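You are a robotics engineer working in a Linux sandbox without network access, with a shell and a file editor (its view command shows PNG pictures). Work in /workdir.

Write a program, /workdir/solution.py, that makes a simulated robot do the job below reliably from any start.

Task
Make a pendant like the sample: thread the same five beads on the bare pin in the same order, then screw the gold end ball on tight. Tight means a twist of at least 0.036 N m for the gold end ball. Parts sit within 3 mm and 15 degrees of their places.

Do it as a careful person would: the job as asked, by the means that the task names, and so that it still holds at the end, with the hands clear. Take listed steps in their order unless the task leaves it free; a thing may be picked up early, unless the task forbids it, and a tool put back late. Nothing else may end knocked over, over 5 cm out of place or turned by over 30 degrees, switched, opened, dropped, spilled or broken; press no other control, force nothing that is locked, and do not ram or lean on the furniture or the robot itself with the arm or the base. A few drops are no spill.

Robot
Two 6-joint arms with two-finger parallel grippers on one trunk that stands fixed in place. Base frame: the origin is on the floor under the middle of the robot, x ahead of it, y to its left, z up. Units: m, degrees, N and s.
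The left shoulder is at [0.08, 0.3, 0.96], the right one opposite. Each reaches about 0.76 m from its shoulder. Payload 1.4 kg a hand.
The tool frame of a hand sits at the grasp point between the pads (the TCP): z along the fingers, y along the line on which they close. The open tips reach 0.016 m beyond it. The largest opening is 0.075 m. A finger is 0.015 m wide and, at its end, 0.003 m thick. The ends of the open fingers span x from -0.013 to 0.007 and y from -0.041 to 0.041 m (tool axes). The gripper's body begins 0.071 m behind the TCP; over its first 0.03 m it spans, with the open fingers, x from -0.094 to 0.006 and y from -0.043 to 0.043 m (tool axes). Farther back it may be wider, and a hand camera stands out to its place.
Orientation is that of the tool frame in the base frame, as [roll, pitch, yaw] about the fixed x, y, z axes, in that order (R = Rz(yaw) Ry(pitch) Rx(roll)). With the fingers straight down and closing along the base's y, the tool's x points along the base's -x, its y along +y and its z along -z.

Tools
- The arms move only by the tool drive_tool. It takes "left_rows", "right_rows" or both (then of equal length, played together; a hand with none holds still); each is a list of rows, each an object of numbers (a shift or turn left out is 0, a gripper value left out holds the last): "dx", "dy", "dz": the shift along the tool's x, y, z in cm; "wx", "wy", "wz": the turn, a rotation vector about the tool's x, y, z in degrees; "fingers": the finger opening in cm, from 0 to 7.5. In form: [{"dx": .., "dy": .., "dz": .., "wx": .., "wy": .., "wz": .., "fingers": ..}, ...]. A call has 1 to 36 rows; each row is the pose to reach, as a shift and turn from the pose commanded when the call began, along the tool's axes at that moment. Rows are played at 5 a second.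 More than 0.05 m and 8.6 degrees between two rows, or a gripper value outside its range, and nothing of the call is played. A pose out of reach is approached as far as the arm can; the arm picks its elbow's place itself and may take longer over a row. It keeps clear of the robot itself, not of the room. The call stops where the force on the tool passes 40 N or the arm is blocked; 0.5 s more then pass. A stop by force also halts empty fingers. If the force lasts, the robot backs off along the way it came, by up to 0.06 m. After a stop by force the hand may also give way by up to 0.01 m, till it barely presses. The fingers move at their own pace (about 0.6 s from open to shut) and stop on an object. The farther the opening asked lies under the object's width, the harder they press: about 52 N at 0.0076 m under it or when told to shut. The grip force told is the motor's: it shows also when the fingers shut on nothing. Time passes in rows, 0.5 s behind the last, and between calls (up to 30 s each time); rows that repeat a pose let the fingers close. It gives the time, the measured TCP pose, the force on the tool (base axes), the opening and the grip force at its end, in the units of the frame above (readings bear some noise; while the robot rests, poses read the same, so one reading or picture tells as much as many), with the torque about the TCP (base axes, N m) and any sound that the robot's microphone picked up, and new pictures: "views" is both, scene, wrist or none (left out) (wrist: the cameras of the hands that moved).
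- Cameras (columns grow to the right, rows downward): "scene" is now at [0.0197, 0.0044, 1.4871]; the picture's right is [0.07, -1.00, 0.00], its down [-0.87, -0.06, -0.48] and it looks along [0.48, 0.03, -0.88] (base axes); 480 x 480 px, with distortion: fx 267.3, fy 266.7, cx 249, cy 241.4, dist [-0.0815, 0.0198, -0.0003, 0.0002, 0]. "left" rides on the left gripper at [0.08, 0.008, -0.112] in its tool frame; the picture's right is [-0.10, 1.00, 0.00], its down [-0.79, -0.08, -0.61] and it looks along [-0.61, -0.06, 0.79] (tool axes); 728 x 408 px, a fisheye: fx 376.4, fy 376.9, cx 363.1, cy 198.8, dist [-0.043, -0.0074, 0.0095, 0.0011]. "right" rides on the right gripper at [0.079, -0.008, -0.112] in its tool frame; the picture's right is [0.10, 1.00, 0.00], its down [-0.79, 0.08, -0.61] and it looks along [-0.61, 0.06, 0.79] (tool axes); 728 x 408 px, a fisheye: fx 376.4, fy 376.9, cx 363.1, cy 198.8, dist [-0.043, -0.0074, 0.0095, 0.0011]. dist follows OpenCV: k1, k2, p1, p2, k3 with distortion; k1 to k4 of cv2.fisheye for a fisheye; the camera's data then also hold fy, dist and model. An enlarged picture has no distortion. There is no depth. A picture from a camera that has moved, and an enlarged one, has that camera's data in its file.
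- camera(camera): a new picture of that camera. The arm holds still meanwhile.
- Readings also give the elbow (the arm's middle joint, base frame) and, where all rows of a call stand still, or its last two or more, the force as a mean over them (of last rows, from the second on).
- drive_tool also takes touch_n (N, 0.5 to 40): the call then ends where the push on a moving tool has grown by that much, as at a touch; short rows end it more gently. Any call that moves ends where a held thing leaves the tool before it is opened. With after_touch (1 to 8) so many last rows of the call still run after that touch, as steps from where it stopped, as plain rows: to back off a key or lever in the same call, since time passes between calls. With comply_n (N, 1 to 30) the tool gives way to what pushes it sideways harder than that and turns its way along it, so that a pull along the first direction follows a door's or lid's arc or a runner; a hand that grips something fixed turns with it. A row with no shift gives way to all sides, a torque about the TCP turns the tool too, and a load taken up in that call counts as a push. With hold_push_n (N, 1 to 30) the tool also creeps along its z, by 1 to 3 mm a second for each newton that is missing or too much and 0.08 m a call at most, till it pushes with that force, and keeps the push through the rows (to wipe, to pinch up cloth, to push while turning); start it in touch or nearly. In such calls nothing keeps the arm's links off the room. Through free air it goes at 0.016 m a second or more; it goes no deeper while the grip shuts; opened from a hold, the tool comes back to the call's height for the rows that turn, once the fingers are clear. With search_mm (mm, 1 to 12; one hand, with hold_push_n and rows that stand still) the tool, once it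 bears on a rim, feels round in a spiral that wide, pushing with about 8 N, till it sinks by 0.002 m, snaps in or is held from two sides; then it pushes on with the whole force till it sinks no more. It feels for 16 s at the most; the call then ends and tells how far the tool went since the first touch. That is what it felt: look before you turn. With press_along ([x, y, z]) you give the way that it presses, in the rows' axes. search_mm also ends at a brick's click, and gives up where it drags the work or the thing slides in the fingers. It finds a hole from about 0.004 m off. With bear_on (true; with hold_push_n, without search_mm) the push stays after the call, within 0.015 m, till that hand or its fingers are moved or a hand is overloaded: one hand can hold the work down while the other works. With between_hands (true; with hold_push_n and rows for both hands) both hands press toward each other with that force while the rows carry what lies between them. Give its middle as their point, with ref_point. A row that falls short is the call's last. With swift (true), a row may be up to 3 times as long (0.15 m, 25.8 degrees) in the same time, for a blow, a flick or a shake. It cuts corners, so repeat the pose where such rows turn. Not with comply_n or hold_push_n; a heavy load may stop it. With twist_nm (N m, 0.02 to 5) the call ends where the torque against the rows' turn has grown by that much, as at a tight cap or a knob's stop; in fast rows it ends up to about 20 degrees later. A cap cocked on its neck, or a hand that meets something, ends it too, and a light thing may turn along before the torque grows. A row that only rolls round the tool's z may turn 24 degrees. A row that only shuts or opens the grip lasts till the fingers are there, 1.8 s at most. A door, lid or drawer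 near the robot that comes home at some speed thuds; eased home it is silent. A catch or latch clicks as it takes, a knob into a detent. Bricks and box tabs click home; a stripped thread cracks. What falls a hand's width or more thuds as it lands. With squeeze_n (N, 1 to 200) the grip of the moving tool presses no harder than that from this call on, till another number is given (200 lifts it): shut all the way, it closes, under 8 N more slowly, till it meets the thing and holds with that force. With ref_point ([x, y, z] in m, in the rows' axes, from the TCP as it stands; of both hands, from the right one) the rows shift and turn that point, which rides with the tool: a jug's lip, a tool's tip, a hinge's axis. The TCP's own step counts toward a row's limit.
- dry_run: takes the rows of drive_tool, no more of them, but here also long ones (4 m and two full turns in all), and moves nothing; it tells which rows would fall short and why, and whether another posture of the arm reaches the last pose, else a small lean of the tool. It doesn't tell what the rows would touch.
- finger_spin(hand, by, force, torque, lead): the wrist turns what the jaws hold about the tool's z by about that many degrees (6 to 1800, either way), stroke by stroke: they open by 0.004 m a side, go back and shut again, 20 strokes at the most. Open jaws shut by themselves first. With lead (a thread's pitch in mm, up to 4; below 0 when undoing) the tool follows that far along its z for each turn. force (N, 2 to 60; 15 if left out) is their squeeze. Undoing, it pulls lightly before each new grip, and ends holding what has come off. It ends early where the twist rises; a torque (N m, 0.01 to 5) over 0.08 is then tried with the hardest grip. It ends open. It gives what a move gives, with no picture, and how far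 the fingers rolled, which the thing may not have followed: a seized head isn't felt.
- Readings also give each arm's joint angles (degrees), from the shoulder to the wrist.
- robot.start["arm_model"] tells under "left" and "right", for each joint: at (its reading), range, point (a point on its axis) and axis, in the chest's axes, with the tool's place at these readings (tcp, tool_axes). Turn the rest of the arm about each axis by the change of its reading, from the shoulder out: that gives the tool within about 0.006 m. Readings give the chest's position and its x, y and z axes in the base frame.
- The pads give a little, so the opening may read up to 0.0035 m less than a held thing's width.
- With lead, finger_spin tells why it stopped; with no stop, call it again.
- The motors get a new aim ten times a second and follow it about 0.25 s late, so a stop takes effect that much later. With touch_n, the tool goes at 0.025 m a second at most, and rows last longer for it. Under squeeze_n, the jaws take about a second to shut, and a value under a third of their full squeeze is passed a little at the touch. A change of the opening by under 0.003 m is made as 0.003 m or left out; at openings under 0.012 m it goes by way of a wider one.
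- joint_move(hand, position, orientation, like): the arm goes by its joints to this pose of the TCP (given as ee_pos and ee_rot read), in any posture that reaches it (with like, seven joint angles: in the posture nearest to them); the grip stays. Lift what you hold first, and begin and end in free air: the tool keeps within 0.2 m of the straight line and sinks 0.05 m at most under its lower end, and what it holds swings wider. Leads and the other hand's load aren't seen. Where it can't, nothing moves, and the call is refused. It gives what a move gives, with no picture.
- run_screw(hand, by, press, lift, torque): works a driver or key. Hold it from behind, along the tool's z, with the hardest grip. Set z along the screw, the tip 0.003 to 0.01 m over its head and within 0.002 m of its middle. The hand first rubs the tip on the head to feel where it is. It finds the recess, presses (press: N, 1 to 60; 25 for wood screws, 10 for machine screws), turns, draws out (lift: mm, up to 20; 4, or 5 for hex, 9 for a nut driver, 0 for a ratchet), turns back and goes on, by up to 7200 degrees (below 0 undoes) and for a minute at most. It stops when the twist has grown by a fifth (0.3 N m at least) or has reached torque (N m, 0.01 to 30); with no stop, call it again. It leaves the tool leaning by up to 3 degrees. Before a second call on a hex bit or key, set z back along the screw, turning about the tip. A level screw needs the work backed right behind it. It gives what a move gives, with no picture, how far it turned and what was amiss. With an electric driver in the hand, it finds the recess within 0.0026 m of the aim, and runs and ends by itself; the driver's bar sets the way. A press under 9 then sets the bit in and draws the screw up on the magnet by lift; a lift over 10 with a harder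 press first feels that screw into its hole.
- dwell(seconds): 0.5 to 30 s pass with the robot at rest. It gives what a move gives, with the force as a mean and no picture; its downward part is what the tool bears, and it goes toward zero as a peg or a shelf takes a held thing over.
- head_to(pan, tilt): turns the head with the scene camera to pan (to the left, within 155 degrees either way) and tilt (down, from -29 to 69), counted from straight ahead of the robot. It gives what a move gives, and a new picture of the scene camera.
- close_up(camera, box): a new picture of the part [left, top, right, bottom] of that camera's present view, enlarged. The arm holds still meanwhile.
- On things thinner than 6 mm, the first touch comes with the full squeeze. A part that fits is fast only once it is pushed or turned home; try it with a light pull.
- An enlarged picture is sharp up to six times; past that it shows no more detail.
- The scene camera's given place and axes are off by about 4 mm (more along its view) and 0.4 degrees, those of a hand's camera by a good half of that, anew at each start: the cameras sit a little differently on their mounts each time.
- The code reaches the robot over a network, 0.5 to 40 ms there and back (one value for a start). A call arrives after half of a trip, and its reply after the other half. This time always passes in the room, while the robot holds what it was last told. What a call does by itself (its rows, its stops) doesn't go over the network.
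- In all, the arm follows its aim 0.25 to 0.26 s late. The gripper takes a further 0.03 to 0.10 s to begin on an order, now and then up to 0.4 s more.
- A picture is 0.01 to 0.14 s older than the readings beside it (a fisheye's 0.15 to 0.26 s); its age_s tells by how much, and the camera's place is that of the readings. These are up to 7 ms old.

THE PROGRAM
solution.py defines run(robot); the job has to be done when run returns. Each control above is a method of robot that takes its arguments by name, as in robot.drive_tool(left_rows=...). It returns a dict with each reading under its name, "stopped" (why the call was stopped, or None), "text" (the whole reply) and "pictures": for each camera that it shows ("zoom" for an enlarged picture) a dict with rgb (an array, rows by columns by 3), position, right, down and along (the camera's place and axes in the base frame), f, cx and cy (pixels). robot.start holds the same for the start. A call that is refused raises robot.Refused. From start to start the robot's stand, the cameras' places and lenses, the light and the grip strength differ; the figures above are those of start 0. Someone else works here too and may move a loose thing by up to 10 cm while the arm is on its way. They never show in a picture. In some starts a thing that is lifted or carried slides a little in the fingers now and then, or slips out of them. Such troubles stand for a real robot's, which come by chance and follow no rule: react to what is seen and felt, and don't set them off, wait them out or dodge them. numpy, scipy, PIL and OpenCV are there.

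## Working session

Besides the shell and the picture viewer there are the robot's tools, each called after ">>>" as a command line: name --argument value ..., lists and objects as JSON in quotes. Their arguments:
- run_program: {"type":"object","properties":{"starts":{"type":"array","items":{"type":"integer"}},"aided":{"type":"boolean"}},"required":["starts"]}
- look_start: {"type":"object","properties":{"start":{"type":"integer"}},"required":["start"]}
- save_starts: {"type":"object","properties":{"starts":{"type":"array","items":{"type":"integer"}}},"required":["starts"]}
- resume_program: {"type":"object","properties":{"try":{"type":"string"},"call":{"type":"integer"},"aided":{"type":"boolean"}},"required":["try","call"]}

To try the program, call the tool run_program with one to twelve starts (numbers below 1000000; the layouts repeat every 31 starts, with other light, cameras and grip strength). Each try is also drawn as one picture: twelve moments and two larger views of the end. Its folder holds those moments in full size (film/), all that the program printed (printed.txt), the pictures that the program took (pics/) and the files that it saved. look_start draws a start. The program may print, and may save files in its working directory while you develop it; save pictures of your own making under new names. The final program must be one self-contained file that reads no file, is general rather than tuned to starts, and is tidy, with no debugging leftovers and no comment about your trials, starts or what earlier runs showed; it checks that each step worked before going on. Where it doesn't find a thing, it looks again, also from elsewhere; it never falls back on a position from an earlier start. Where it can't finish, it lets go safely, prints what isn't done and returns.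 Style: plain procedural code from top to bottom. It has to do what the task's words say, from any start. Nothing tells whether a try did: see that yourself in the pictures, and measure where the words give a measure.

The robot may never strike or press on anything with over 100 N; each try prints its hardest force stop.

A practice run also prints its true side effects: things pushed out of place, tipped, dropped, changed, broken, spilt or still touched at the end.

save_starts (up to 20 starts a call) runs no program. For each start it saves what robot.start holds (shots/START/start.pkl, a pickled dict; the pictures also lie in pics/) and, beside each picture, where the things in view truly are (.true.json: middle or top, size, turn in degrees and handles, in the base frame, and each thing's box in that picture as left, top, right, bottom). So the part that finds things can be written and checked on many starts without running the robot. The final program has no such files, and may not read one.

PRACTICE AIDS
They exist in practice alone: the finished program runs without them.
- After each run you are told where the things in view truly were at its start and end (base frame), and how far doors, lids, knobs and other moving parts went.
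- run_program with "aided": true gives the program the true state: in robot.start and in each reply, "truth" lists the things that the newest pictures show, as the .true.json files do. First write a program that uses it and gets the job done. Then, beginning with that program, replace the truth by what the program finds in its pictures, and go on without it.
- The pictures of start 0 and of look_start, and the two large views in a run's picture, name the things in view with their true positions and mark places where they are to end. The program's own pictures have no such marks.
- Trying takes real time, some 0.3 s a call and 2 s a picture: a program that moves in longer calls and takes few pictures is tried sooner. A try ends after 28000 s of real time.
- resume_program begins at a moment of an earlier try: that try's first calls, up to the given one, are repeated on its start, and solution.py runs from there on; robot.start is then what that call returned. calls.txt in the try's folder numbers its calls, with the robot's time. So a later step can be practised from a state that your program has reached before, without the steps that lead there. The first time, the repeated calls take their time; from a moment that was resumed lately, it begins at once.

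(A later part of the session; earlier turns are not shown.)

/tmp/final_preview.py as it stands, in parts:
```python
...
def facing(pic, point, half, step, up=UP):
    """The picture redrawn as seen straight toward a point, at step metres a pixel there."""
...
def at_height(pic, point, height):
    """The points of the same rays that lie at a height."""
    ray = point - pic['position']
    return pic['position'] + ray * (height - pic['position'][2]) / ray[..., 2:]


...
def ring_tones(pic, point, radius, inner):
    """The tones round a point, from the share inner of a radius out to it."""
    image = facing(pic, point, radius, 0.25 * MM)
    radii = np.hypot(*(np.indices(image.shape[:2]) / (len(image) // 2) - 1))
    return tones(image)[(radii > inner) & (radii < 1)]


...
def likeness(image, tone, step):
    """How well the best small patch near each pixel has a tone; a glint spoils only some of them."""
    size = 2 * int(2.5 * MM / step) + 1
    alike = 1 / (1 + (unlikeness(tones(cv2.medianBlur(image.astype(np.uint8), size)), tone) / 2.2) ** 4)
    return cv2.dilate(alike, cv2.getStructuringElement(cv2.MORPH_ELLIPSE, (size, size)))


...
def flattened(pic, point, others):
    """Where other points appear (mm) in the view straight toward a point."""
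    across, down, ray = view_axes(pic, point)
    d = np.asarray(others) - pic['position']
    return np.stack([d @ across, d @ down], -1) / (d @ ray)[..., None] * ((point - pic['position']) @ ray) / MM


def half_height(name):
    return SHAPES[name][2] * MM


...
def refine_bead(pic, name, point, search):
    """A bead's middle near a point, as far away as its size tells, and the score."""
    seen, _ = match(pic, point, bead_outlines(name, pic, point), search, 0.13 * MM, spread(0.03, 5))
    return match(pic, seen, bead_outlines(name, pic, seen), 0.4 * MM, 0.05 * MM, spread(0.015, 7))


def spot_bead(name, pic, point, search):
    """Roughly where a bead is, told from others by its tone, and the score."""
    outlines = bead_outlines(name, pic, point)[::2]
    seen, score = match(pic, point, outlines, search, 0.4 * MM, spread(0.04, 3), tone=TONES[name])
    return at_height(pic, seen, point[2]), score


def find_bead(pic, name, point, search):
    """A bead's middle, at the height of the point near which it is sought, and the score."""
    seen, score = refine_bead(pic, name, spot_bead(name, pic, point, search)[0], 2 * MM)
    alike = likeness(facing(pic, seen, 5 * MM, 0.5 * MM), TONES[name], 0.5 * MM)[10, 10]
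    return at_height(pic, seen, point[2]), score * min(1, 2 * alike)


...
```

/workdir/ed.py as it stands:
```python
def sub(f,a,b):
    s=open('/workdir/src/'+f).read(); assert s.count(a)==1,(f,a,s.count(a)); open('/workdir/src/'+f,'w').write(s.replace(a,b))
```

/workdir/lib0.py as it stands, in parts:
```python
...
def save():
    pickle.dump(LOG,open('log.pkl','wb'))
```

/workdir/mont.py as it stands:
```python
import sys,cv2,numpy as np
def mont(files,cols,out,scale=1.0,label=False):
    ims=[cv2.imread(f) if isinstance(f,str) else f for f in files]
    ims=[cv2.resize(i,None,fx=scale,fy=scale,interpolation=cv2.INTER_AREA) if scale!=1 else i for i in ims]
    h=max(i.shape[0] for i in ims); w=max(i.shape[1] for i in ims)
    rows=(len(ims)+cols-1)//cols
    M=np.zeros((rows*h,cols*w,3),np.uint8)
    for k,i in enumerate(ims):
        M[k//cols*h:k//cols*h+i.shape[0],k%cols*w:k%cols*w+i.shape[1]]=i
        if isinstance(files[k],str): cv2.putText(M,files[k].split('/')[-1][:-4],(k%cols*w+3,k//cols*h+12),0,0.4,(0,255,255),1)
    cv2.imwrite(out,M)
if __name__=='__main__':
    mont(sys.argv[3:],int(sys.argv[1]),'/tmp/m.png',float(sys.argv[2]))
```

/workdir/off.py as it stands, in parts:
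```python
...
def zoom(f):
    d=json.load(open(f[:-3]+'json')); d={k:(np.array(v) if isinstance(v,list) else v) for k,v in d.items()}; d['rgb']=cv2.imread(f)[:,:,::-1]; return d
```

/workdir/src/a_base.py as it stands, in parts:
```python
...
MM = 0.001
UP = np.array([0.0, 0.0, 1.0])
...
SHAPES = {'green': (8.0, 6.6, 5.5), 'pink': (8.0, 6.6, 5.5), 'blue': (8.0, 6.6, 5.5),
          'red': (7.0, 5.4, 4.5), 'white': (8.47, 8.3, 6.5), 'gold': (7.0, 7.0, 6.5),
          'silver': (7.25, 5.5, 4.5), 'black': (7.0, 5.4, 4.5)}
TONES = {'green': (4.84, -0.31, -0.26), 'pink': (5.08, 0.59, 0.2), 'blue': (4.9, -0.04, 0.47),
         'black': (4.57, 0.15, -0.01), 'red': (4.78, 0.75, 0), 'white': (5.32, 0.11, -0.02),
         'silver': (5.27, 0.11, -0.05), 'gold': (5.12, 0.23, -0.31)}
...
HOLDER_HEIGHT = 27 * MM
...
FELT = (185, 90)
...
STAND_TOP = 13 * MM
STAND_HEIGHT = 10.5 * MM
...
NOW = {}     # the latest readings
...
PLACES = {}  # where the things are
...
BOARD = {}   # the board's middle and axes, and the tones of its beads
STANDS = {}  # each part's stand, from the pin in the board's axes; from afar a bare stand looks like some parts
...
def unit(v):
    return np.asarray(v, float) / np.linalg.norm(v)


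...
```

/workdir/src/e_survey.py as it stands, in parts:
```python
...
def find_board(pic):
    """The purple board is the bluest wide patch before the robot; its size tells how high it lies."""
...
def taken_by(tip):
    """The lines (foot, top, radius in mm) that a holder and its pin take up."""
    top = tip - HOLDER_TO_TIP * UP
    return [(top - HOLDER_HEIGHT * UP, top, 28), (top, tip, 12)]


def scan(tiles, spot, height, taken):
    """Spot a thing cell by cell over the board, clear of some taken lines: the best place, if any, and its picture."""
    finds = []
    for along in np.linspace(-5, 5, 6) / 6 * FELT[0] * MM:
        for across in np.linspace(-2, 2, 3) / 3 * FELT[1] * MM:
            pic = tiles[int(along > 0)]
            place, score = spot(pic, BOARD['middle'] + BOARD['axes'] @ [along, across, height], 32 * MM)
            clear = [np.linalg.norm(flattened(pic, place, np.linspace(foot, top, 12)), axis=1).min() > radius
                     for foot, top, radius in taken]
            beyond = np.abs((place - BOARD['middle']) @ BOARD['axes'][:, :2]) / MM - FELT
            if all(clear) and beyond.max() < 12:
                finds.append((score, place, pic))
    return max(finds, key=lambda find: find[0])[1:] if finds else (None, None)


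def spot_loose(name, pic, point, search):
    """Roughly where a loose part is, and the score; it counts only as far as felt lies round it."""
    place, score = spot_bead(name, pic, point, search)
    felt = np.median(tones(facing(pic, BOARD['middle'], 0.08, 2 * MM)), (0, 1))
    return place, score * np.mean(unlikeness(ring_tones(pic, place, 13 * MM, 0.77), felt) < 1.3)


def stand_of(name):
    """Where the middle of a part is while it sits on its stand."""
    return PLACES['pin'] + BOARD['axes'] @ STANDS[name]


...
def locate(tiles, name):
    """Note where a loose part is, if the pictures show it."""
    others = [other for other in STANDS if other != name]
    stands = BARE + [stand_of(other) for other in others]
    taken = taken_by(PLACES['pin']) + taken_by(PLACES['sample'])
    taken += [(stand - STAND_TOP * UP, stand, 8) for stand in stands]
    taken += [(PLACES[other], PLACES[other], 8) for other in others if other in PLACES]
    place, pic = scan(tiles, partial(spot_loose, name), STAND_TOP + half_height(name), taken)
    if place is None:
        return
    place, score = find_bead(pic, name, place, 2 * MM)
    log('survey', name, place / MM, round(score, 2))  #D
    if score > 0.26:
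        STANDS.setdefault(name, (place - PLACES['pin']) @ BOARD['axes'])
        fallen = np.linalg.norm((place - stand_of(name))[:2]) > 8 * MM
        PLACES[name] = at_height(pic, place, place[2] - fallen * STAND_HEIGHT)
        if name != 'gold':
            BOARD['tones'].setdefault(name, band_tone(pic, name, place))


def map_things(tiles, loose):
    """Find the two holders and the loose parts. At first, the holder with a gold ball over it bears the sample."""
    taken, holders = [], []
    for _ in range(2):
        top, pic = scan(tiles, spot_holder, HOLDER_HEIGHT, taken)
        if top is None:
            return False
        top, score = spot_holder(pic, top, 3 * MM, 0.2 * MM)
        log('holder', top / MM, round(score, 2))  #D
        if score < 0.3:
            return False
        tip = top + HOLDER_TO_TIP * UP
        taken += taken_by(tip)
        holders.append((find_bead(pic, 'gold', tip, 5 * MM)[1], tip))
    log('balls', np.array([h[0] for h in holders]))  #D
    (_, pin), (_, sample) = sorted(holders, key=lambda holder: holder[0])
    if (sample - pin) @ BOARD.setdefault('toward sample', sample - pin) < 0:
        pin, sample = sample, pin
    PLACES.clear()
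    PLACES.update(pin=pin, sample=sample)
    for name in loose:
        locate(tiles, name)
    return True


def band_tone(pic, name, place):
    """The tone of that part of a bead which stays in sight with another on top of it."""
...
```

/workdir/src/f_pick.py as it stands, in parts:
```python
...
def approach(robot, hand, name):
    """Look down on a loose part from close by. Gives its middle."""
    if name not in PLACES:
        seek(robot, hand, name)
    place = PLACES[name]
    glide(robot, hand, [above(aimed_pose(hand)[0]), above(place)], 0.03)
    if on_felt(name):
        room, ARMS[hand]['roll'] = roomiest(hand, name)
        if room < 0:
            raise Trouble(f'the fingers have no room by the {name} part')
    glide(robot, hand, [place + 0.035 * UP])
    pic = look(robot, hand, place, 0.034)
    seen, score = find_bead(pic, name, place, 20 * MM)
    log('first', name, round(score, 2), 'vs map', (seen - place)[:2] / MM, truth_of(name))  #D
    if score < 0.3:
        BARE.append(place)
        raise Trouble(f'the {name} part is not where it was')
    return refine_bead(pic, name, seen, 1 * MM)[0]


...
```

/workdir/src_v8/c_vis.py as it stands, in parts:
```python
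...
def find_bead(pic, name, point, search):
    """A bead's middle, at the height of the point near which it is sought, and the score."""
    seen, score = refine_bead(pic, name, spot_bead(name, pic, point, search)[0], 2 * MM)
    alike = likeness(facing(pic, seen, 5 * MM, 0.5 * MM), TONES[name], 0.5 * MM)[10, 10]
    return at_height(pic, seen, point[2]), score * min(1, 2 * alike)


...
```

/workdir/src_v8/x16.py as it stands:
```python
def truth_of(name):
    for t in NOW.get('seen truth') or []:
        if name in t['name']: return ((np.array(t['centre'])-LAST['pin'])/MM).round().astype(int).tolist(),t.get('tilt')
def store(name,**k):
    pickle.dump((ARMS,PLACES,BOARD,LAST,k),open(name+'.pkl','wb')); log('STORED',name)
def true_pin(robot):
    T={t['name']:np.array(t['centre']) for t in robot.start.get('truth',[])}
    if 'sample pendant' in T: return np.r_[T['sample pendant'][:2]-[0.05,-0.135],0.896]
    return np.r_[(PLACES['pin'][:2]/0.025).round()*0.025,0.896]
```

```bash
cd /workdir; ls runs | tail -20; d=$(ls -d runs/052_*24*); grep -n -E "INJECT|TROUBLE|survey black|first|SEEK|HAND|room" $d/dbg.txt | tail -50; cat $d/printed.txt | tail -20
```

```text
044_start49625
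044_start620011
044_start62367
044_start837022
044_start92997
046_start341009
047_start341009
048_start341009
049_start341009
050_start341009
051_start0
051_start2
051_start21
051_start24
051_start5
051_start7
052_start0
052_start12
052_start24
052_start7
144: 282.4 room white left [-1000. -1000. -1000.]
145: 282.4 room white right [0.77 8.56 5.41]
146: 282.4 HAND white right
148: 304.2 room white right [0.77 8.56 5.41]
149: 306.5 first white 0.85 vs map [-0.75 -2.6 ] ([-10, -170, -81], 0)
168: 348.4 HAND pink right
169: 353.1 first pink 0.77 vs map [ 1.18 -1.43] ([30, 155, -72], 0)
177: 373.0 room pink right [-10.84 -23.32 -38.74]
178: 373.0 INJECT pink (0, -50) -10.841659416901923
201: 419.9 HAND black right
202: 423.9 first black 0.68 vs map [0.43 0.75] ([-45, 65, -73], 0)
214: 454.7 room black right [   15.    15. -1000.]
215: 454.7 INJECT black (-78, 172) 15.0
217: 468.2 TROUBLE injected
226: 480.1 survey black [418.68 -36.97 825.55] 0.17
235: 489.2 survey black [418.44 -35.2  825.55] 0.23
244: 499.6 survey black [419.89 -38.26 825.55] 0.23
253: 508.5 survey black [419.75 -36.51 823.58] 0.17
254: 508.5 HAND black right
256: 520.9 survey black [423.19 -45.68 823.58] 0.17
257: 524.0 survey black [ 496.16 -116.6   823.58] 0.14
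258: 528.0 survey black [ 415.5  -103.57  823.58] 0.19
259: 528.0 TROUBLE the black part is nowhere on the board
268: 537.0 survey black [418.57 -35.34 825.55] 0.2
277: 547.7 survey black [419.9  -38.05 825.55] 0.15
286: 558.9 survey black [419.71 -36.46 823.58] 0.16
295: 569.5 survey black [418.69 -37.02 825.55] 0.19
296: 569.5 HAND black right
298: 584.4 survey black [422.72 -45.49 825.55] 0.18
299: 587.7 survey black [494.87 -86.55 825.55] 0.13
300: 591.8 survey black [ 417.17 -103.23  825.55] 0.2
301: 591.8 TROUBLE the black part is nowhere on the board
310: 600.6 survey black [418.57 -35.2  825.55] 0.18
319: 611.1 survey black [419.82 -38.32 825.55] 0.46
320: 611.1 HAND black right
322: 630.8 first black 0.09 vs map [ 3.91 -3.34] ([-80, 170, -83], 0)
323: 630.8 TROUBLE the black part is not where it was
332: 640.0 survey black [382.42  63.15 825.55] 0.38
333: 640.0 room black left [15. 15. 15.]
334: 640.0 room black right [   15.    15. -1000.]
335: 640.0 HAND black right
337: 655.4 room black right [   15.    15. -1000.]
338: 657.0 first black 0.2 vs map [0.42 2.96] ([-80, 170, -83], 0)
339: 657.0 TROUBLE the black part is not where it was
356: 678.0 survey black [ 539.89 -104.56  823.58] 0.15
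373: 698.0 HAND black right
375: 713.3 survey black [494.85  -2.12 825.55] 0.18
376: 716.8 survey black [ 495.3  -120.81  825.55] 0.19
377: 721.0 survey black [410.3  -99.71 825.55] 0.21
378: 721.0 TROUBLE the black part is nowhere on the board
injected; looking again
numpy/_core/fromnumeric.py:3860: RuntimeWarning: Mean of empty slice.
  return _methods._mean(a, axis=axis, dtype=dtype,
numpy/_core/_methods.py:136: RuntimeWarning: invalid value encountered in divide
  ret = um.true_divide(
injected; looking again
injected; looking again
the black part is nowhere on the board; looking again
the black part is nowhere on the board; looking again
the black part is not where it was; looking again
the black part is not where it was; looking again
the black part is nowhere on the board; looking again
Not done: the black part could not be put in its place.
Still to be put in place: black, gold end ball.
```

```bash
cd /workdir; d=runs/052_start24; grep -n -E "^ *[0-9]+ .*(65[5-8]\.|640\.|639\.)" $d/calls.txt | head; ls $d/pics | tail -60 | head -40; ls $d | head -3
```

```text
363:363 639.0 s drive_tool
364:364 640.0 s head_to
365:365 640.3 s close_up
366:366 640.5 s close_up
367:367 640.5 s close_up
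370:370 655.4 s drive_tool
371:371 657.0 s drive_tool
372:372 657.0 s close_up
401_zoom.json
401_zoom.png
404_scene.json
404_scene.png
405_zoom.json
405_zoom.png
406_zoom.json
406_zoom.png
407_zoom.json
407_zoom.png
409_zoom.json
409_zoom.png
412_zoom.json
412_zoom.png
415_scene.json
415_scene.png
416_zoom.json
416_zoom.png
417_zoom.json
417_zoom.png
418_zoom.json
418_zoom.png
419_scene.json
419_scene.png
420_zoom.json
420_zoom.png
421_zoom.json
421_zoom.png
422_zoom.json
422_zoom.png
423_scene.json
423_scene.png
424_zoom.json
424_zoom.png
425_zoom.json
425_zoom.png
426_zoom.json
426_zoom.png
427_scene.json
427_scene.png
calls.txt
d001_tip.jpg
d002_tip.jpg
```

```bash
cd /workdir; d=runs/052_start24; python3 -c "
from PIL import Image
ims=[Image.open('$d/pics/%s_zoom.png'%n).convert('RGB') for n in ('366','367','372')]
ims=[i.resize((int(i.width*520/i.height),520)) for i in ims]
o=Image.new('RGB',(sum(i.width for i in ims),520)); x=0
for i in ims: o.paste(i,(x,0)); x+=i.width
o.save('/tmp/m1.png')
"
```

```text
Traceback (most recent call last):
  File "<string>", line 3, in <module>
    ims=[Image.open('runs/052_start24/pics/%s_zoom.png'%n).convert('RGB') for n in ('366','367','372')]
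         ~~~~~~~~~~^^^^^^^^^^^^^^^^^^^^^^^^^^^^^^^^^^^^^^^
FileNotFoundError: [Errno 2] No such file or directory: 'runs/052_start24/pics/372_zoom.png'
```

View /tmp/m1.png

```text
The path /tmp/m1.png does not exist. Please provide a valid path.
```

```bash
cd /workdir; d=runs/052_start24; ls $d/pics | grep png | awk -F_ '$1>355 && $1<380' | tr '\n' ' '; sed -n 360,376p $d/calls.txt
```

```text
356_zoom.png 360_scene.png 361_zoom.png 362_zoom.png 363_zoom.png 364_scene.png 365_zoom.png 366_zoom.png 367_zoom.png 368_scene.png 369_zoom.png 370_zoom.png 371_zoom.png 372_scene.png 373_zoom.png 374_zoom.png 375_zoom.png 377_zoom.png 379_zoom.png 360 630.8 s drive_tool
361 630.8 s close_up
362 634.2 s drive_tool
363 639.0 s drive_tool
364 640.0 s head_to
365 640.3 s close_up
366 640.5 s close_up
367 640.5 s close_up
368 652.3 s drive_tool
369 652.3 s close_up
370 655.4 s drive_tool
371 657.0 s drive_tool
372 657.0 s close_up
373 661.0 s drive_tool
374 666.8 s drive_tool
375 667.8 s head_to
376 667.9 s close_up
```

```bash
cd /workdir; d=runs/052_start24; python3 - <<'E'
import glob,os,json
d='/workdir/runs/052_start24'
calls=[l.split() for l in open(d+'/calls.txt') if l.split()[-1] in('close_up','head_to','camera')]
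pics=sorted(glob.glob(d+'/pics/*.png'))
print(len(calls),len(pics))
print(pics[:6])
off=len(pics)-len(calls)
for c,p in zip(calls,pics[off:]):
    if 630<float(c[1])<660: print(c,os.path.basename(p))
E
```

```text
205 208
['/workdir/runs/052_start24/pics/000_left.png', '/workdir/runs/052_start24/pics/000_right.png', '/workdir/runs/052_start24/pics/000_scene.png', '/workdir/runs/052_start24/pics/002_zoom.png', '/workdir/runs/052_start24/pics/006_zoom.png', '/workdir/runs/052_start24/pics/009_scene.png']
['361', '630.8', 's', 'close_up'] 401_zoom.png
['364', '640.0', 's', 'head_to'] 404_scene.png
['365', '640.3', 's', 'close_up'] 405_zoom.png
['366', '640.5', 's', 'close_up'] 406_zoom.png
['367', '640.5', 's', 'close_up'] 407_zoom.png
['369', '652.3', 's', 'close_up'] 409_zoom.png
['372', '657.0', 's', 'close_up'] 412_zoom.png
```

```bash
cd /workdir; d=runs/052_start24; python3 -c "
from PIL import Image
ims=[Image.open('$d/pics/%s_zoom.png'%n).convert('RGB') for n in ('406','407','412')]
ims=[i.resize((int(i.width*520/i.height),520)) for i in ims]
o=Image.new('RGB',(sum(i.width for i in ims),520)); x=0
for i in ims: o.paste(i,(x,0)); x+=i.width
o.save('/tmp/m1.png')
"
```

```text
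(no output)
```

View /tmp/m1.png

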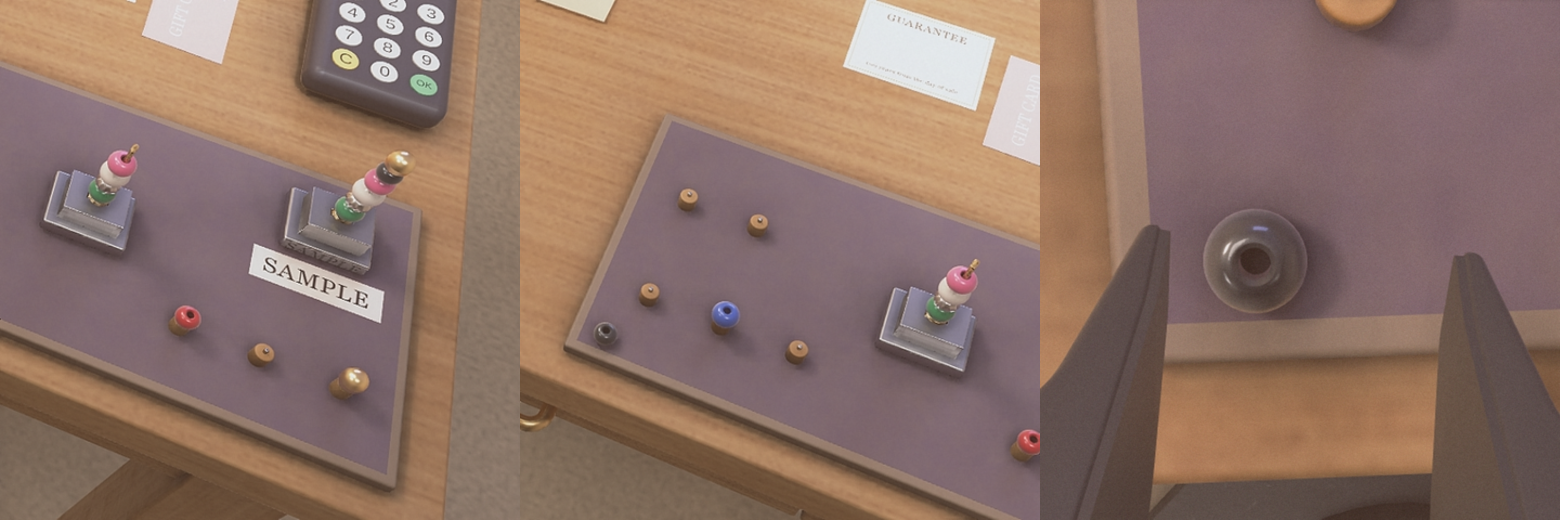

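```bash
cd /workdir; cat off.py; d=runs/052_start24; cat $d/pics/412_zoom.json; ls $d | grep -c jpg; ls $d | grep black | tail -22
```

```text
import os,sys,glob,json,shutil
sys.path.insert(0,'/workdir')
from vis0 import load,pixel_ray
from mont import mont
shutil.rmtree('/tmp/off',ignore_errors=True); os.makedirs('/tmp/off'); os.chdir('/tmp/off')
exec(''.join(open('/workdir/src/'+f).read() for f in sorted(os.listdir('/workdir/src')) if f[1]=='_' and f[0]<'x'))
def show(cols,scale,pat='*'): mont([cv2.imread(f) for f in sorted(glob.glob(f'/tmp/off/d*{pat}.jpg'))],cols,'/tmp/m.png',scale)
def zoom(f):
    d=json.load(open(f[:-3]+'json')); d={k:(np.array(v) if isinstance(v,list) else v) for k,v in d.items()}; d['rgb']=cv2.imread(f)[:,:,::-1]; return d
{"position": [0.3986, 0.0757, 1.0091], "right": [-0.0116, -0.9998, -0.0174], "down": [-0.9813, 0.0079, 0.1924], "along": [-0.1922, 0.0193, -0.9811], "f": 1953.8, "cx": 414.5, "cy": 588.2, "age_s": 0.231}387
d311_black.jpg
d312_black.jpg
d318_black.jpg
d324_black.jpg
d330_black.jpg
d336_black.jpg
d337_black.jpg
d338_black.jpg
d339_black.jpg
d340_black.jpg
d346_black.jpg
d352_black.jpg
d353_black.jpg
d354_black.jpg
d360_black.jpg
d361_black.jpg
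d362_black.jpg
d373_black.jpg
d384_black.jpg
d385_black.jpg
d386_black.jpg
d387_black.jpg
```

```bash
cd /workdir; cat > t_corner.py <<'E'
exec(open('/workdir/off.py').read())
pic=zoom('/workdir/runs/052_start24/pics/412_zoom.png')
H,W=pic['rgb'].shape[:2]; print(H,W)
u,v=215/520*W,261/520*H
ray=pic['along']+pic['right']*(u-pic['cx'])/pic['f']+pic['down']*(v-pic['cy'])/pic['f']
r=52/520*W
dist=7*MM*pic['f']/r
p=pic['position']+unit(ray)*dist*np.linalg.norm(ray)
print('by size',p/MM)
for dz in (-12,-8,-4,0,4,8):
    q=at_height(pic,p,p[2]+dz*MM)
    s,sc=spot_bead('black',pic,q+[0.004,0.003,0],20*MM)
    s2,sc2=refine_bead(pic,'black',s,2*MM)
    print(dz,(s-q)/MM,round(sc,2),round(sc2,2),find_bead(pic,'black',q+[0.004,0.003,0],20*MM)[1], likeness(facing(pic, q, 5 * MM, 0.5 * MM), TONES['black'], 0.5 * MM)[10, 10])
print(np.median(ring_tones(pic,p,6*MM,0.5),0))
mont([cv2.imread('/workdir/runs/052_start24/'+f) for f in ('d360_black.jpg','d361_black.jpg','d362_black.jpg','d373_black.jpg')]+[cv2.imread(f) for f in sorted(glob.glob('/tmp/off/d*.jpg'))[::2]],5,'/tmp/m.png',1)
E
python3 t_corner.py
```

```text
728 728
by size [383.64  90.07 820.85]
-12 [-0.25 -0.73  0.  ] 0.43 0.52 0.5233228206634521 0.999967882633416
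-8 [-0.27 -0.71  0.  ] 0.43 0.79 0.7925591468811035 0.9999960066835164
-4 [0.17 0.08 0.  ] 0.44 0.8 0.795298159122467 0.9999964980622652
0 [-1.38 -4.19  0.  ] 0.43 0.18 0.18446847796440125 0.9999999967356323
4 [-1.08 -3.95  0.  ] 0.44 0.2 0.19555817544460297 0.9999999967356323
8 [-1.11 -3.92  0.  ] 0.45 0.2 0.19889390468597412 0.9999869643654172
[ 4.48  0.16 -0.06]
```

View /tmp/m.png

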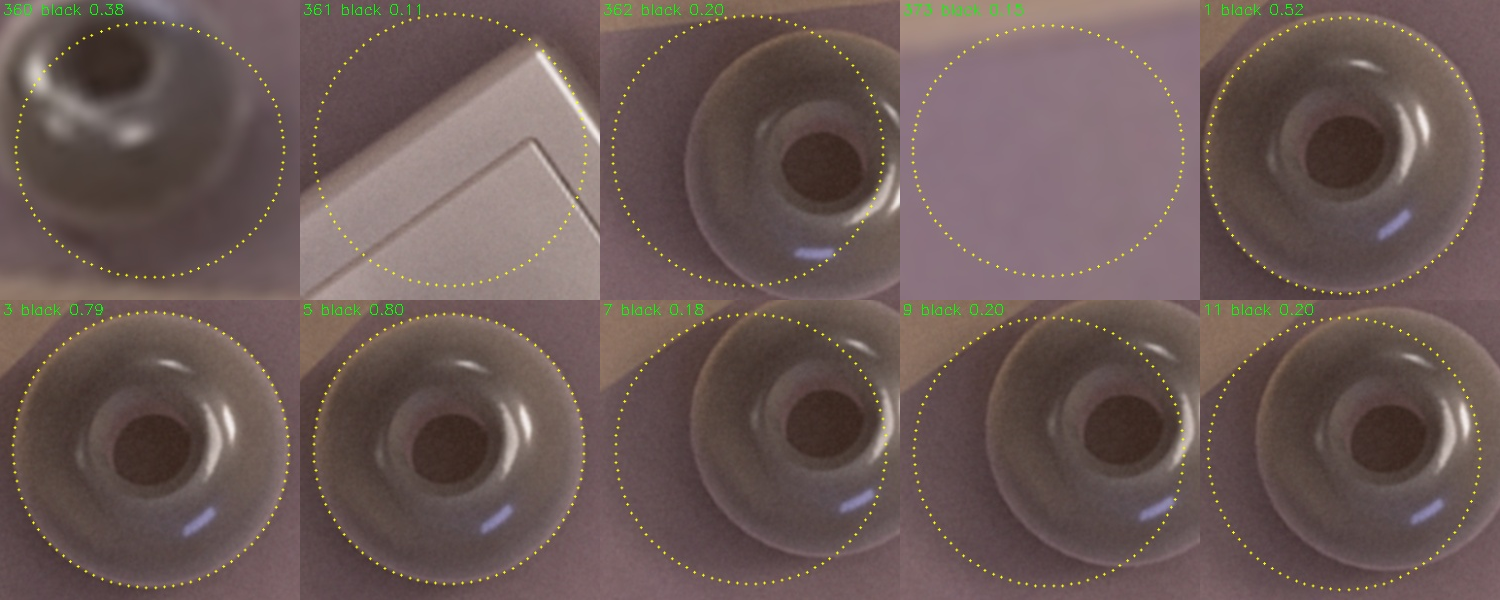

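```bash
cd /workdir; cat t_lead.py; cat t_edge.py; cat ed.py; nproc
```

```text
import sys
exec(open('/workdir/off.py').read().replace("'/tmp/off'","'/tmp/off'+sys.argv[1]"))
keep=lambda *a:None
def tiles_of(d,which):
    sc=sorted(glob.glob(d+'/pics/*_scene.png'),key=lambda f:int(os.path.basename(f).split('_')[0]))[which]; k=int(os.path.basename(sc).split('_')[0])
    return [zoom(f'{d}/pics/{k+i:03d}_zoom.png') for i in (1,2,3)]
OUT=[]
OFF=dict(black=(-45,65),blue=(-45,110),silver=(-50,-110),gold=(-50,-155),green=(30,110),pink=(30,155),red=(-50,-65),white=(-45,155))
def scan(tiles, spot, height, taken):
    finds = []
    for along in np.linspace(-5, 5, 6) / 6 * FELT[0] * MM:
        for across in np.linspace(-2, 2, 3) / 3 * FELT[1] * MM:
            pic = tiles[int(along > 0)]
            place, score = spot(pic, BOARD['middle'] + BOARD['axes'] @ [along, across, height], 32 * MM)
            clear = [np.linalg.norm(flattened(pic, place, np.linspace(foot, top, 12)), axis=1).min() > radius for foot, top, radius in taken]
            if all(clear) and (np.abs((place - BOARD['middle']) @ BOARD['axes'][:, :2]) / MM < FELT).all():
                finds.append((score, place, pic))
    print(len(finds),[(round(f[0],2),(f[1]*1000).round()) for f in finds][:3]) if len(sys.argv)>2 else 0; finds.sort(key=lambda f:-f[0]); sec=([f for f in finds if np.linalg.norm(f[1]-finds[0][1])>0.02]+[(0,)])[0]
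    OUT.append(f"{getattr(spot,'args',['hol'])[0][:3]} {finds[0][0]:.2f}/{sec[0]:.2f}")
    return finds[0][1:]
for d in (sorted(glob.glob('/workdir/runs/03[78]_start*'))+sorted(glob.glob('/workdir/runs/043_start*')))[int(sys.argv[1])::2]:
    for w in (1,2,3):
        try: a=tiles_of(d,w); break
        except Exception: pass
    NOW['chest position']=[0,0,.96]; BOARD.clear(); BOARD['tones']={}; STANDS.clear(); OUT.clear()
    find_board(a[0]) and map_things(a[1:],SHAPES)
    print(d.split('start')[1].rjust(5),' '.join(OUT[1:]),len(PLACES),round(max(np.linalg.norm((PLACES[n]-PLACES['pin'])[:2]/MM-OFF[n]) for n in OFF),1),flush=True)
exec(open('/workdir/off.py').read())
def log(*a): print(*a)
keep=lambda *a:None
d='/workdir/runs/044_start341009'
def tiles_at(k): return [zoom(f'{d}/pics/{k+i:03d}_zoom.png') for i in (1,2,3)]
sc=sorted(int(os.path.basename(f).split('_')[0]) for f in glob.glob(d+'/pics/*_scene.png')); print(sc)
NOW['chest position']=[0,0,.96]; BOARD['tones']={}
a=tiles_at(sc[1]); find_board(a[0]) and map_things(a[1:],SHAPES)
for k in sc[2:6]:
    a=tiles_at(k); find_board(a[0]); print(k,BOARD['middle']); map_things(a[1:],['black'])
    for pic in a[1:]:
        p=at_height(pic,np.array([.342,.028,.813]),BOARD['middle'][2]+STAND_TOP+half_height('black'))
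        s=spot_bead('black',pic,p,12*MM); print('   spot',s[0]/MM,s[1],spot_loose('black',pic,p,12*MM)[1],(s[0]-BOARD['middle'])@BOARD['axes']/MM,find_bead(pic,'black',s[0],2*MM)[1])
def sub(f,a,b):
    s=open('/workdir/src/'+f).read(); assert s.count(a)==1,(f,a,s.count(a)); open('/workdir/src/'+f,'w').write(s.replace(a,b))
2
```

```bash
cd /workdir; cat > t_corner2.py <<'E'
exec(open('/workdir/off.py').read())
keep=lambda *a:None
d='/workdir/runs/052_start24'
def tiles_at(k): return [zoom(f'{d}/pics/{k+i:03d}_zoom.png') for i in (1,2,3)]
sc=sorted(int(os.path.basename(f).split('_')[0]) for f in glob.glob(d+'/pics/*_scene.png')); print(sc)
NOW['chest position']=[0,0,.96]; BOARD['tones']={}
a=tiles_at(sc[1]); find_board(a[0]) and map_things(a[1:],SHAPES)
name='black'
for k in [k for k in sc if k>355][:4]+[k for k in sc if k>395][:4]:
    a=tiles_at(k); find_board(a[0]); map_things(a[1:],['red','blue','gold']); tiles=a[1:]
    others = [other for other in STANDS if other != name]
    stands = [stand_of(other) for other in others]
    taken = taken_by(PLACES['pin']) + taken_by(PLACES['sample'])
    taken += [(stand - STAND_TOP * UP, stand, 8) for stand in stands]
    finds=[]
    for along in np.linspace(-5, 5, 6) / 6 * FELT[0] * MM:
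        for across in np.linspace(-2, 2, 3) / 3 * FELT[1] * MM:
            pic = tiles[int(along > 0)]
            pt=BOARD['middle'] + BOARD['axes'] @ [along, across, STAND_TOP+half_height(name)]
            place,raw=spot_bead(name,pic,pt,32*MM); _,sc2=spot_loose(name,pic,pt,32*MM)
            clear = all([np.linalg.norm(flattened(pic, place, np.linspace(foot, top, 12)), axis=1).min() > radius for foot, top, radius in taken])
            finds.append((sc2,raw,clear,place,pic))
    finds.sort(key=lambda f:-f[1])
    print(k)
    for sc2,raw,clear,place,pic in finds[:5]:
        print('   ',((place-PLACES['pin'])[:2]/MM).round(),round(raw,2),round(sc2,2),clear,round(refine_bead(pic,name,place,2*MM)[1],2),round(refine_bead(pic,name,place,5*MM)[1],2))
    pic=tiles[1]; p=at_height(pic,PLACES['pin']+[-.080,.170,-.083],BOARD['middle'][2]+STAND_TOP+half_height(name))
    s=spot_bead(name,pic,p,3*MM); print('    true',((s[0]-PLACES['pin'])[:2]/MM).round(),round(s[1],2),round(spot_loose(name,pic,p,3*MM)[1],2),round(refine_bead(pic,name,s[0],2*MM)[1],2))
E
python3 t_corner2.py
```

```text
[0, 9, 114, 192, 330, 334, 338, 342, 360, 364, 368, 372, 389, 393, 404, 415, 419, 423, 427]
360
    [  99. -156.] 0.54 0.0 False 0.54 0.54
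    [ -57. -109.] 0.38 0.38 False 0.45 0.45
    [-89. 166.] 0.38 0.27 True 0.38 0.38
    [12. -2.] 0.36 0.08 False 0.37 0.37
    [12. -2.] 0.36 0.07 False 0.38 0.38
    true [-88. 166.] 0.38 0.27 0.38
364
    [  99. -162.] 0.5 0.0 False 0.5 0.5
    [-88. 167.] 0.38 0.27 True 0.36 0.4
    [-51.  67.] 0.36 0.36 True 0.46 0.46
    [12. -3.] 0.36 0.08 False 0.37 0.37
    [ 23. 153.] 0.34 0.34 False 0.42 0.42
    true [-89. 167.] 0.38 0.27 0.36
368
    [  96. -159.] 0.49 0.0 False 0.5 0.5
    [-88. 167.] 0.4 0.28 True 0.39 0.39
    [ -57. -108.] 0.38 0.38 False 0.45 0.46
    [-50.  67.] 0.36 0.36 True 0.47 0.47
    [11. -2.] 0.35 0.05 False 0.37 0.37
    true [-88. 167.] 0.39 0.28 0.39
372
    [  99. -159.] 0.51 0.0 False 0.52 0.52
    [ -57. -109.] 0.39 0.39 False 0.46 0.46
    [12. -2.] 0.36 0.06 False 0.38 0.38
    [12. -3.] 0.35 0.08 False 0.37 0.37
    [-88. 166.] 0.35 0.25 True 0.34 0.34
    true [-88. 166.] 0.35 0.25 0.34
404
    [ 100. -162.] 0.51 0.0 False 0.51 0.51
    [-88. 167.] 0.4 0.28 True 0.38 0.38
    [ -57. -108.] 0.36 0.36 False 0.44 0.44
    [13. -3.] 0.36 0.07 False 0.35 0.35
    [13. -3.] 0.35 0.08 False 0.35 0.35
    true [-88. 167.] 0.39 0.28 0.38
415
    [  99. -162.] 0.51 0.0 False 0.51 0.51
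    [-89. 167.] 0.39 0.28 True 0.38 0.38
    [12. -3.] 0.35 0.07 False 0.35 0.35
    [12. -3.] 0.35 0.08 False 0.35 0.35
    [-51.  67.] 0.34 0.34 True 0.46 0.46
    true [-89. 167.] 0.39 0.28 0.38
419
    [  95. -158.] 0.52 0.0 False 0.53 0.53
    [-88. 167.] 0.38 0.27 True 0.38 0.38
    [ -57. -108.] 0.36 0.36 False 0.46 0.46
    [-51.  64.] 0.34 0.34 True 0.45 0.45
    [11. -2.] 0.33 0.06 False 0.34 0.34
    true [-88. 167.] 0.38 0.27 0.38
423
    [  99. -159.] 0.54 0.0 False 0.55 0.55
    [12. -2.] 0.37 0.08 False 0.37 0.37
    [-89. 167.] 0.36 0.26 True 0.37 0.37
    [12. -2.] 0.35 0.06 False 0.36 0.36
    [-51.  67.] 0.34 0.34 True 0.47 0.47
    true [-88. 168.] 0.37 0.26 0.37
```

```bash
cd /workdir; grep -l -i -E "again" runs/0[34]*/printed.txt | head -40
```

```text
runs/036_start4/printed.txt
runs/036_start7/printed.txt
runs/037_start10/printed.txt
runs/040_start0/printed.txt
runs/040_start3/printed.txt
runs/040_start7/printed.txt
runs/041_start0/printed.txt
runs/041_start1/printed.txt
runs/041_start3/printed.txt
runs/041_start7/printed.txt
runs/042_start0/printed.txt
runs/042_start1/printed.txt
runs/042_start7/printed.txt
runs/044_start341009/printed.txt
```

```bash
cd /workdir; cp -r src src_v8b; python3 - <<'E'
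from ed import sub
sub('e_survey.py','''    """Spot a thing cell by cell over the board, clear of some taken lines: the best place, if any, and its picture."""''',
 '''    """Spot a thing cell by cell over the board, clear of some taken lines: places and their pictures, best first."""''')
sub('e_survey.py','''    return max(finds, key=lambda find: find[0])[1:] if finds else (None, None)''',
 '''    return [find[1:] for find in sorted(finds, key=lambda find: -find[0])]''')
sub('e_survey.py','''    place, pic = scan(tiles, partial(spot_loose, name), STAND_TOP + half_height(name), taken)
    if place is None:
        return
    place, score = find_bead(pic, name, place, 2 * MM)
    log('survey', name, place / MM, round(score, 2))  #D
    if score > 0.26:
        STANDS.setdefault(name, (place - PLACES['pin']) @ BOARD['axes'])
        fallen = np.linalg.norm((place - stand_of(name))[:2]) > 8 * MM
        PLACES[name] = at_height(pic, place, place[2] - fallen * STAND_HEIGHT)
        if name != 'gold':
            BOARD['tones'].setdefault(name, band_tone(pic, name, place))
''','''    for place, pic in scan(tiles, partial(spot_loose, name), STAND_TOP + half_height(name), taken)[:3]:
        place, score = find_bead(pic, name, place, 2 * MM)
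        log('survey', name, place / MM, round(score, 2))  #D
        if score > 0.26:
            STANDS.setdefault(name, (place - PLACES['pin']) @ BOARD['axes'])
            fallen = np.linalg.norm((place - stand_of(name))[:2]) > 8 * MM
            PLACES[name] = at_height(pic, place, place[2] - fallen * STAND_HEIGHT)
            if name != 'gold' and name not in BOARD['tones']:
                BOARD['tones'][name] = band_tone(pic, name, place)
            return
''')
sub('e_survey.py','''        top, pic = scan(tiles, spot_holder, HOLDER_HEIGHT, taken)
        if top is None:
            return False
''','''        finds = scan(tiles, spot_holder, HOLDER_HEIGHT, taken)
        if not finds:
            return False
        top, pic = finds[0]
''')
sub('c_vis.py','''    """A bead's middle, at the height of the point near which it is sought, and the score."""
    seen, score = refine_bead(pic, name, spot_bead(name, pic, point, search)[0], 2 * MM)
''','''    """A bead's middle, at the height of the point near which it is sought, and the score."""
    seen, score = refine_bead(pic, name, spot_bead(name, pic, point, search)[0], max(2 * MM, 0.3 * search))
''')
E
python3 t_corner.py; cat > t_corner3.py <<'E'
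exec(open('/workdir/off.py').read())
keep=lambda *a:None
def log(*a):
    if a[0]=='survey' and a[1]=='black': print('  ',*a)
d='/workdir/runs/052_start24'
def tiles_at(k): return [zoom(f'{d}/pics/{k+i:03d}_zoom.png') for i in (1,2,3)]
sc=sorted(int(os.path.basename(f).split('_')[0]) for f in glob.glob(d+'/pics/*_scene.png'))
NOW['chest position']=[0,0,.96]; BOARD['tones']={}
a=tiles_at(sc[1]); find_board(a[0]) and map_things(a[1:],SHAPES)
for k in [k for k in sc if k>325]:
    print(k); a=tiles_at(k); find_board(a[0]); map_things(a[1:],['red','blue','gold','black'])
E
python3 t_corner3.py
```

```text
728 728
by size [383.64  90.07 820.85]
-12 [-0.25 -0.73  0.  ] 0.43 0.52 0.5233228206634521 0.999967882633416
-8 [-0.27 -0.71  0.  ] 0.43 0.79 0.7925591468811035 0.9999960066835164
-4 [0.17 0.08 0.  ] 0.44 0.8 0.795298159122467 0.9999964980622652
0 [-1.38 -4.19  0.  ] 0.43 0.18 0.792485237121582 0.9999999967356323
4 [-1.08 -3.95  0.  ] 0.44 0.2 0.7955953478813171 0.9999999967356323
8 [-1.11 -3.92  0.  ] 0.45 0.2 0.7915920615196228 0.9999869643654172
[ 4.48  0.16 -0.06]
   survey black [424.67 -36.47 825.65] 0.47
330
   survey black [418.62 -36.97 825.65] 0.17
   survey black [381.26  64.74 825.65] 0.37
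334
   survey black [418.36 -35.22 825.65] 0.22
   survey black [380.89  65.8  825.65] 0.36
338
   survey black [419.83 -38.25 825.65] 0.23
   survey black [382.32  63.92 825.65] 0.4
342
   survey black [419.69 -36.51 823.68] 0.17
   survey black [382.4   65.33 823.68] 0.37
360
   survey black [418.48 -35.34 825.65] 0.16
   survey black [380.95  66.52 825.65] 0.38
364
   survey black [419.84 -38.04 825.65] 0.16
   survey black [382.38  63.25 825.65] 0.36
368
   survey black [419.62 -36.45 823.68] 0.17
   survey black [382.52  65.47 823.68] 0.39
372
   survey black [418.65 -37.02 825.65] 0.16
   survey black [381.12  64.52 825.65] 0.34
389
   survey black [418.53 -35.21 825.65] 0.18
   survey black [381.27  65.85 825.65] 0.37
393
   survey black [419.79 -38.34 825.65] 0.46
404
   survey black [419.78 -38.32 825.65] 0.43
415
   survey black [419.78 -38.23 825.65] 0.29
419
   survey black [419.75 -36.34 823.68] 0.13
   survey black [382.27  65.71 823.68] 0.38
423
   survey black [418.79 -36.98 825.65] 0.19
   survey black [381.21  65.48 825.65] 0.38
427
   survey black [418.56 -35.28 825.65] 0.19
   survey black [418.55 -35.28 825.65] 0.18
```

```bash
cd /workdir; python3 - <<'E'
from ed import sub
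sub('e_survey.py','''    for place, pic in scan(tiles, partial(spot_loose, name), STAND_TOP + half_height(name), taken)[:3]:
''','''    finds = scan(tiles, partial(spot_loose, name), STAND_TOP + half_height(name), taken)
    for place, pic in finds[:3 if name in STANDS else 1]:
''')
sub('f_pick.py','''        if room < 0:
''','''        if room < -2 * MM:
''')
E
./mk.sh x16.py x21.py
```

```text
(no output)
```

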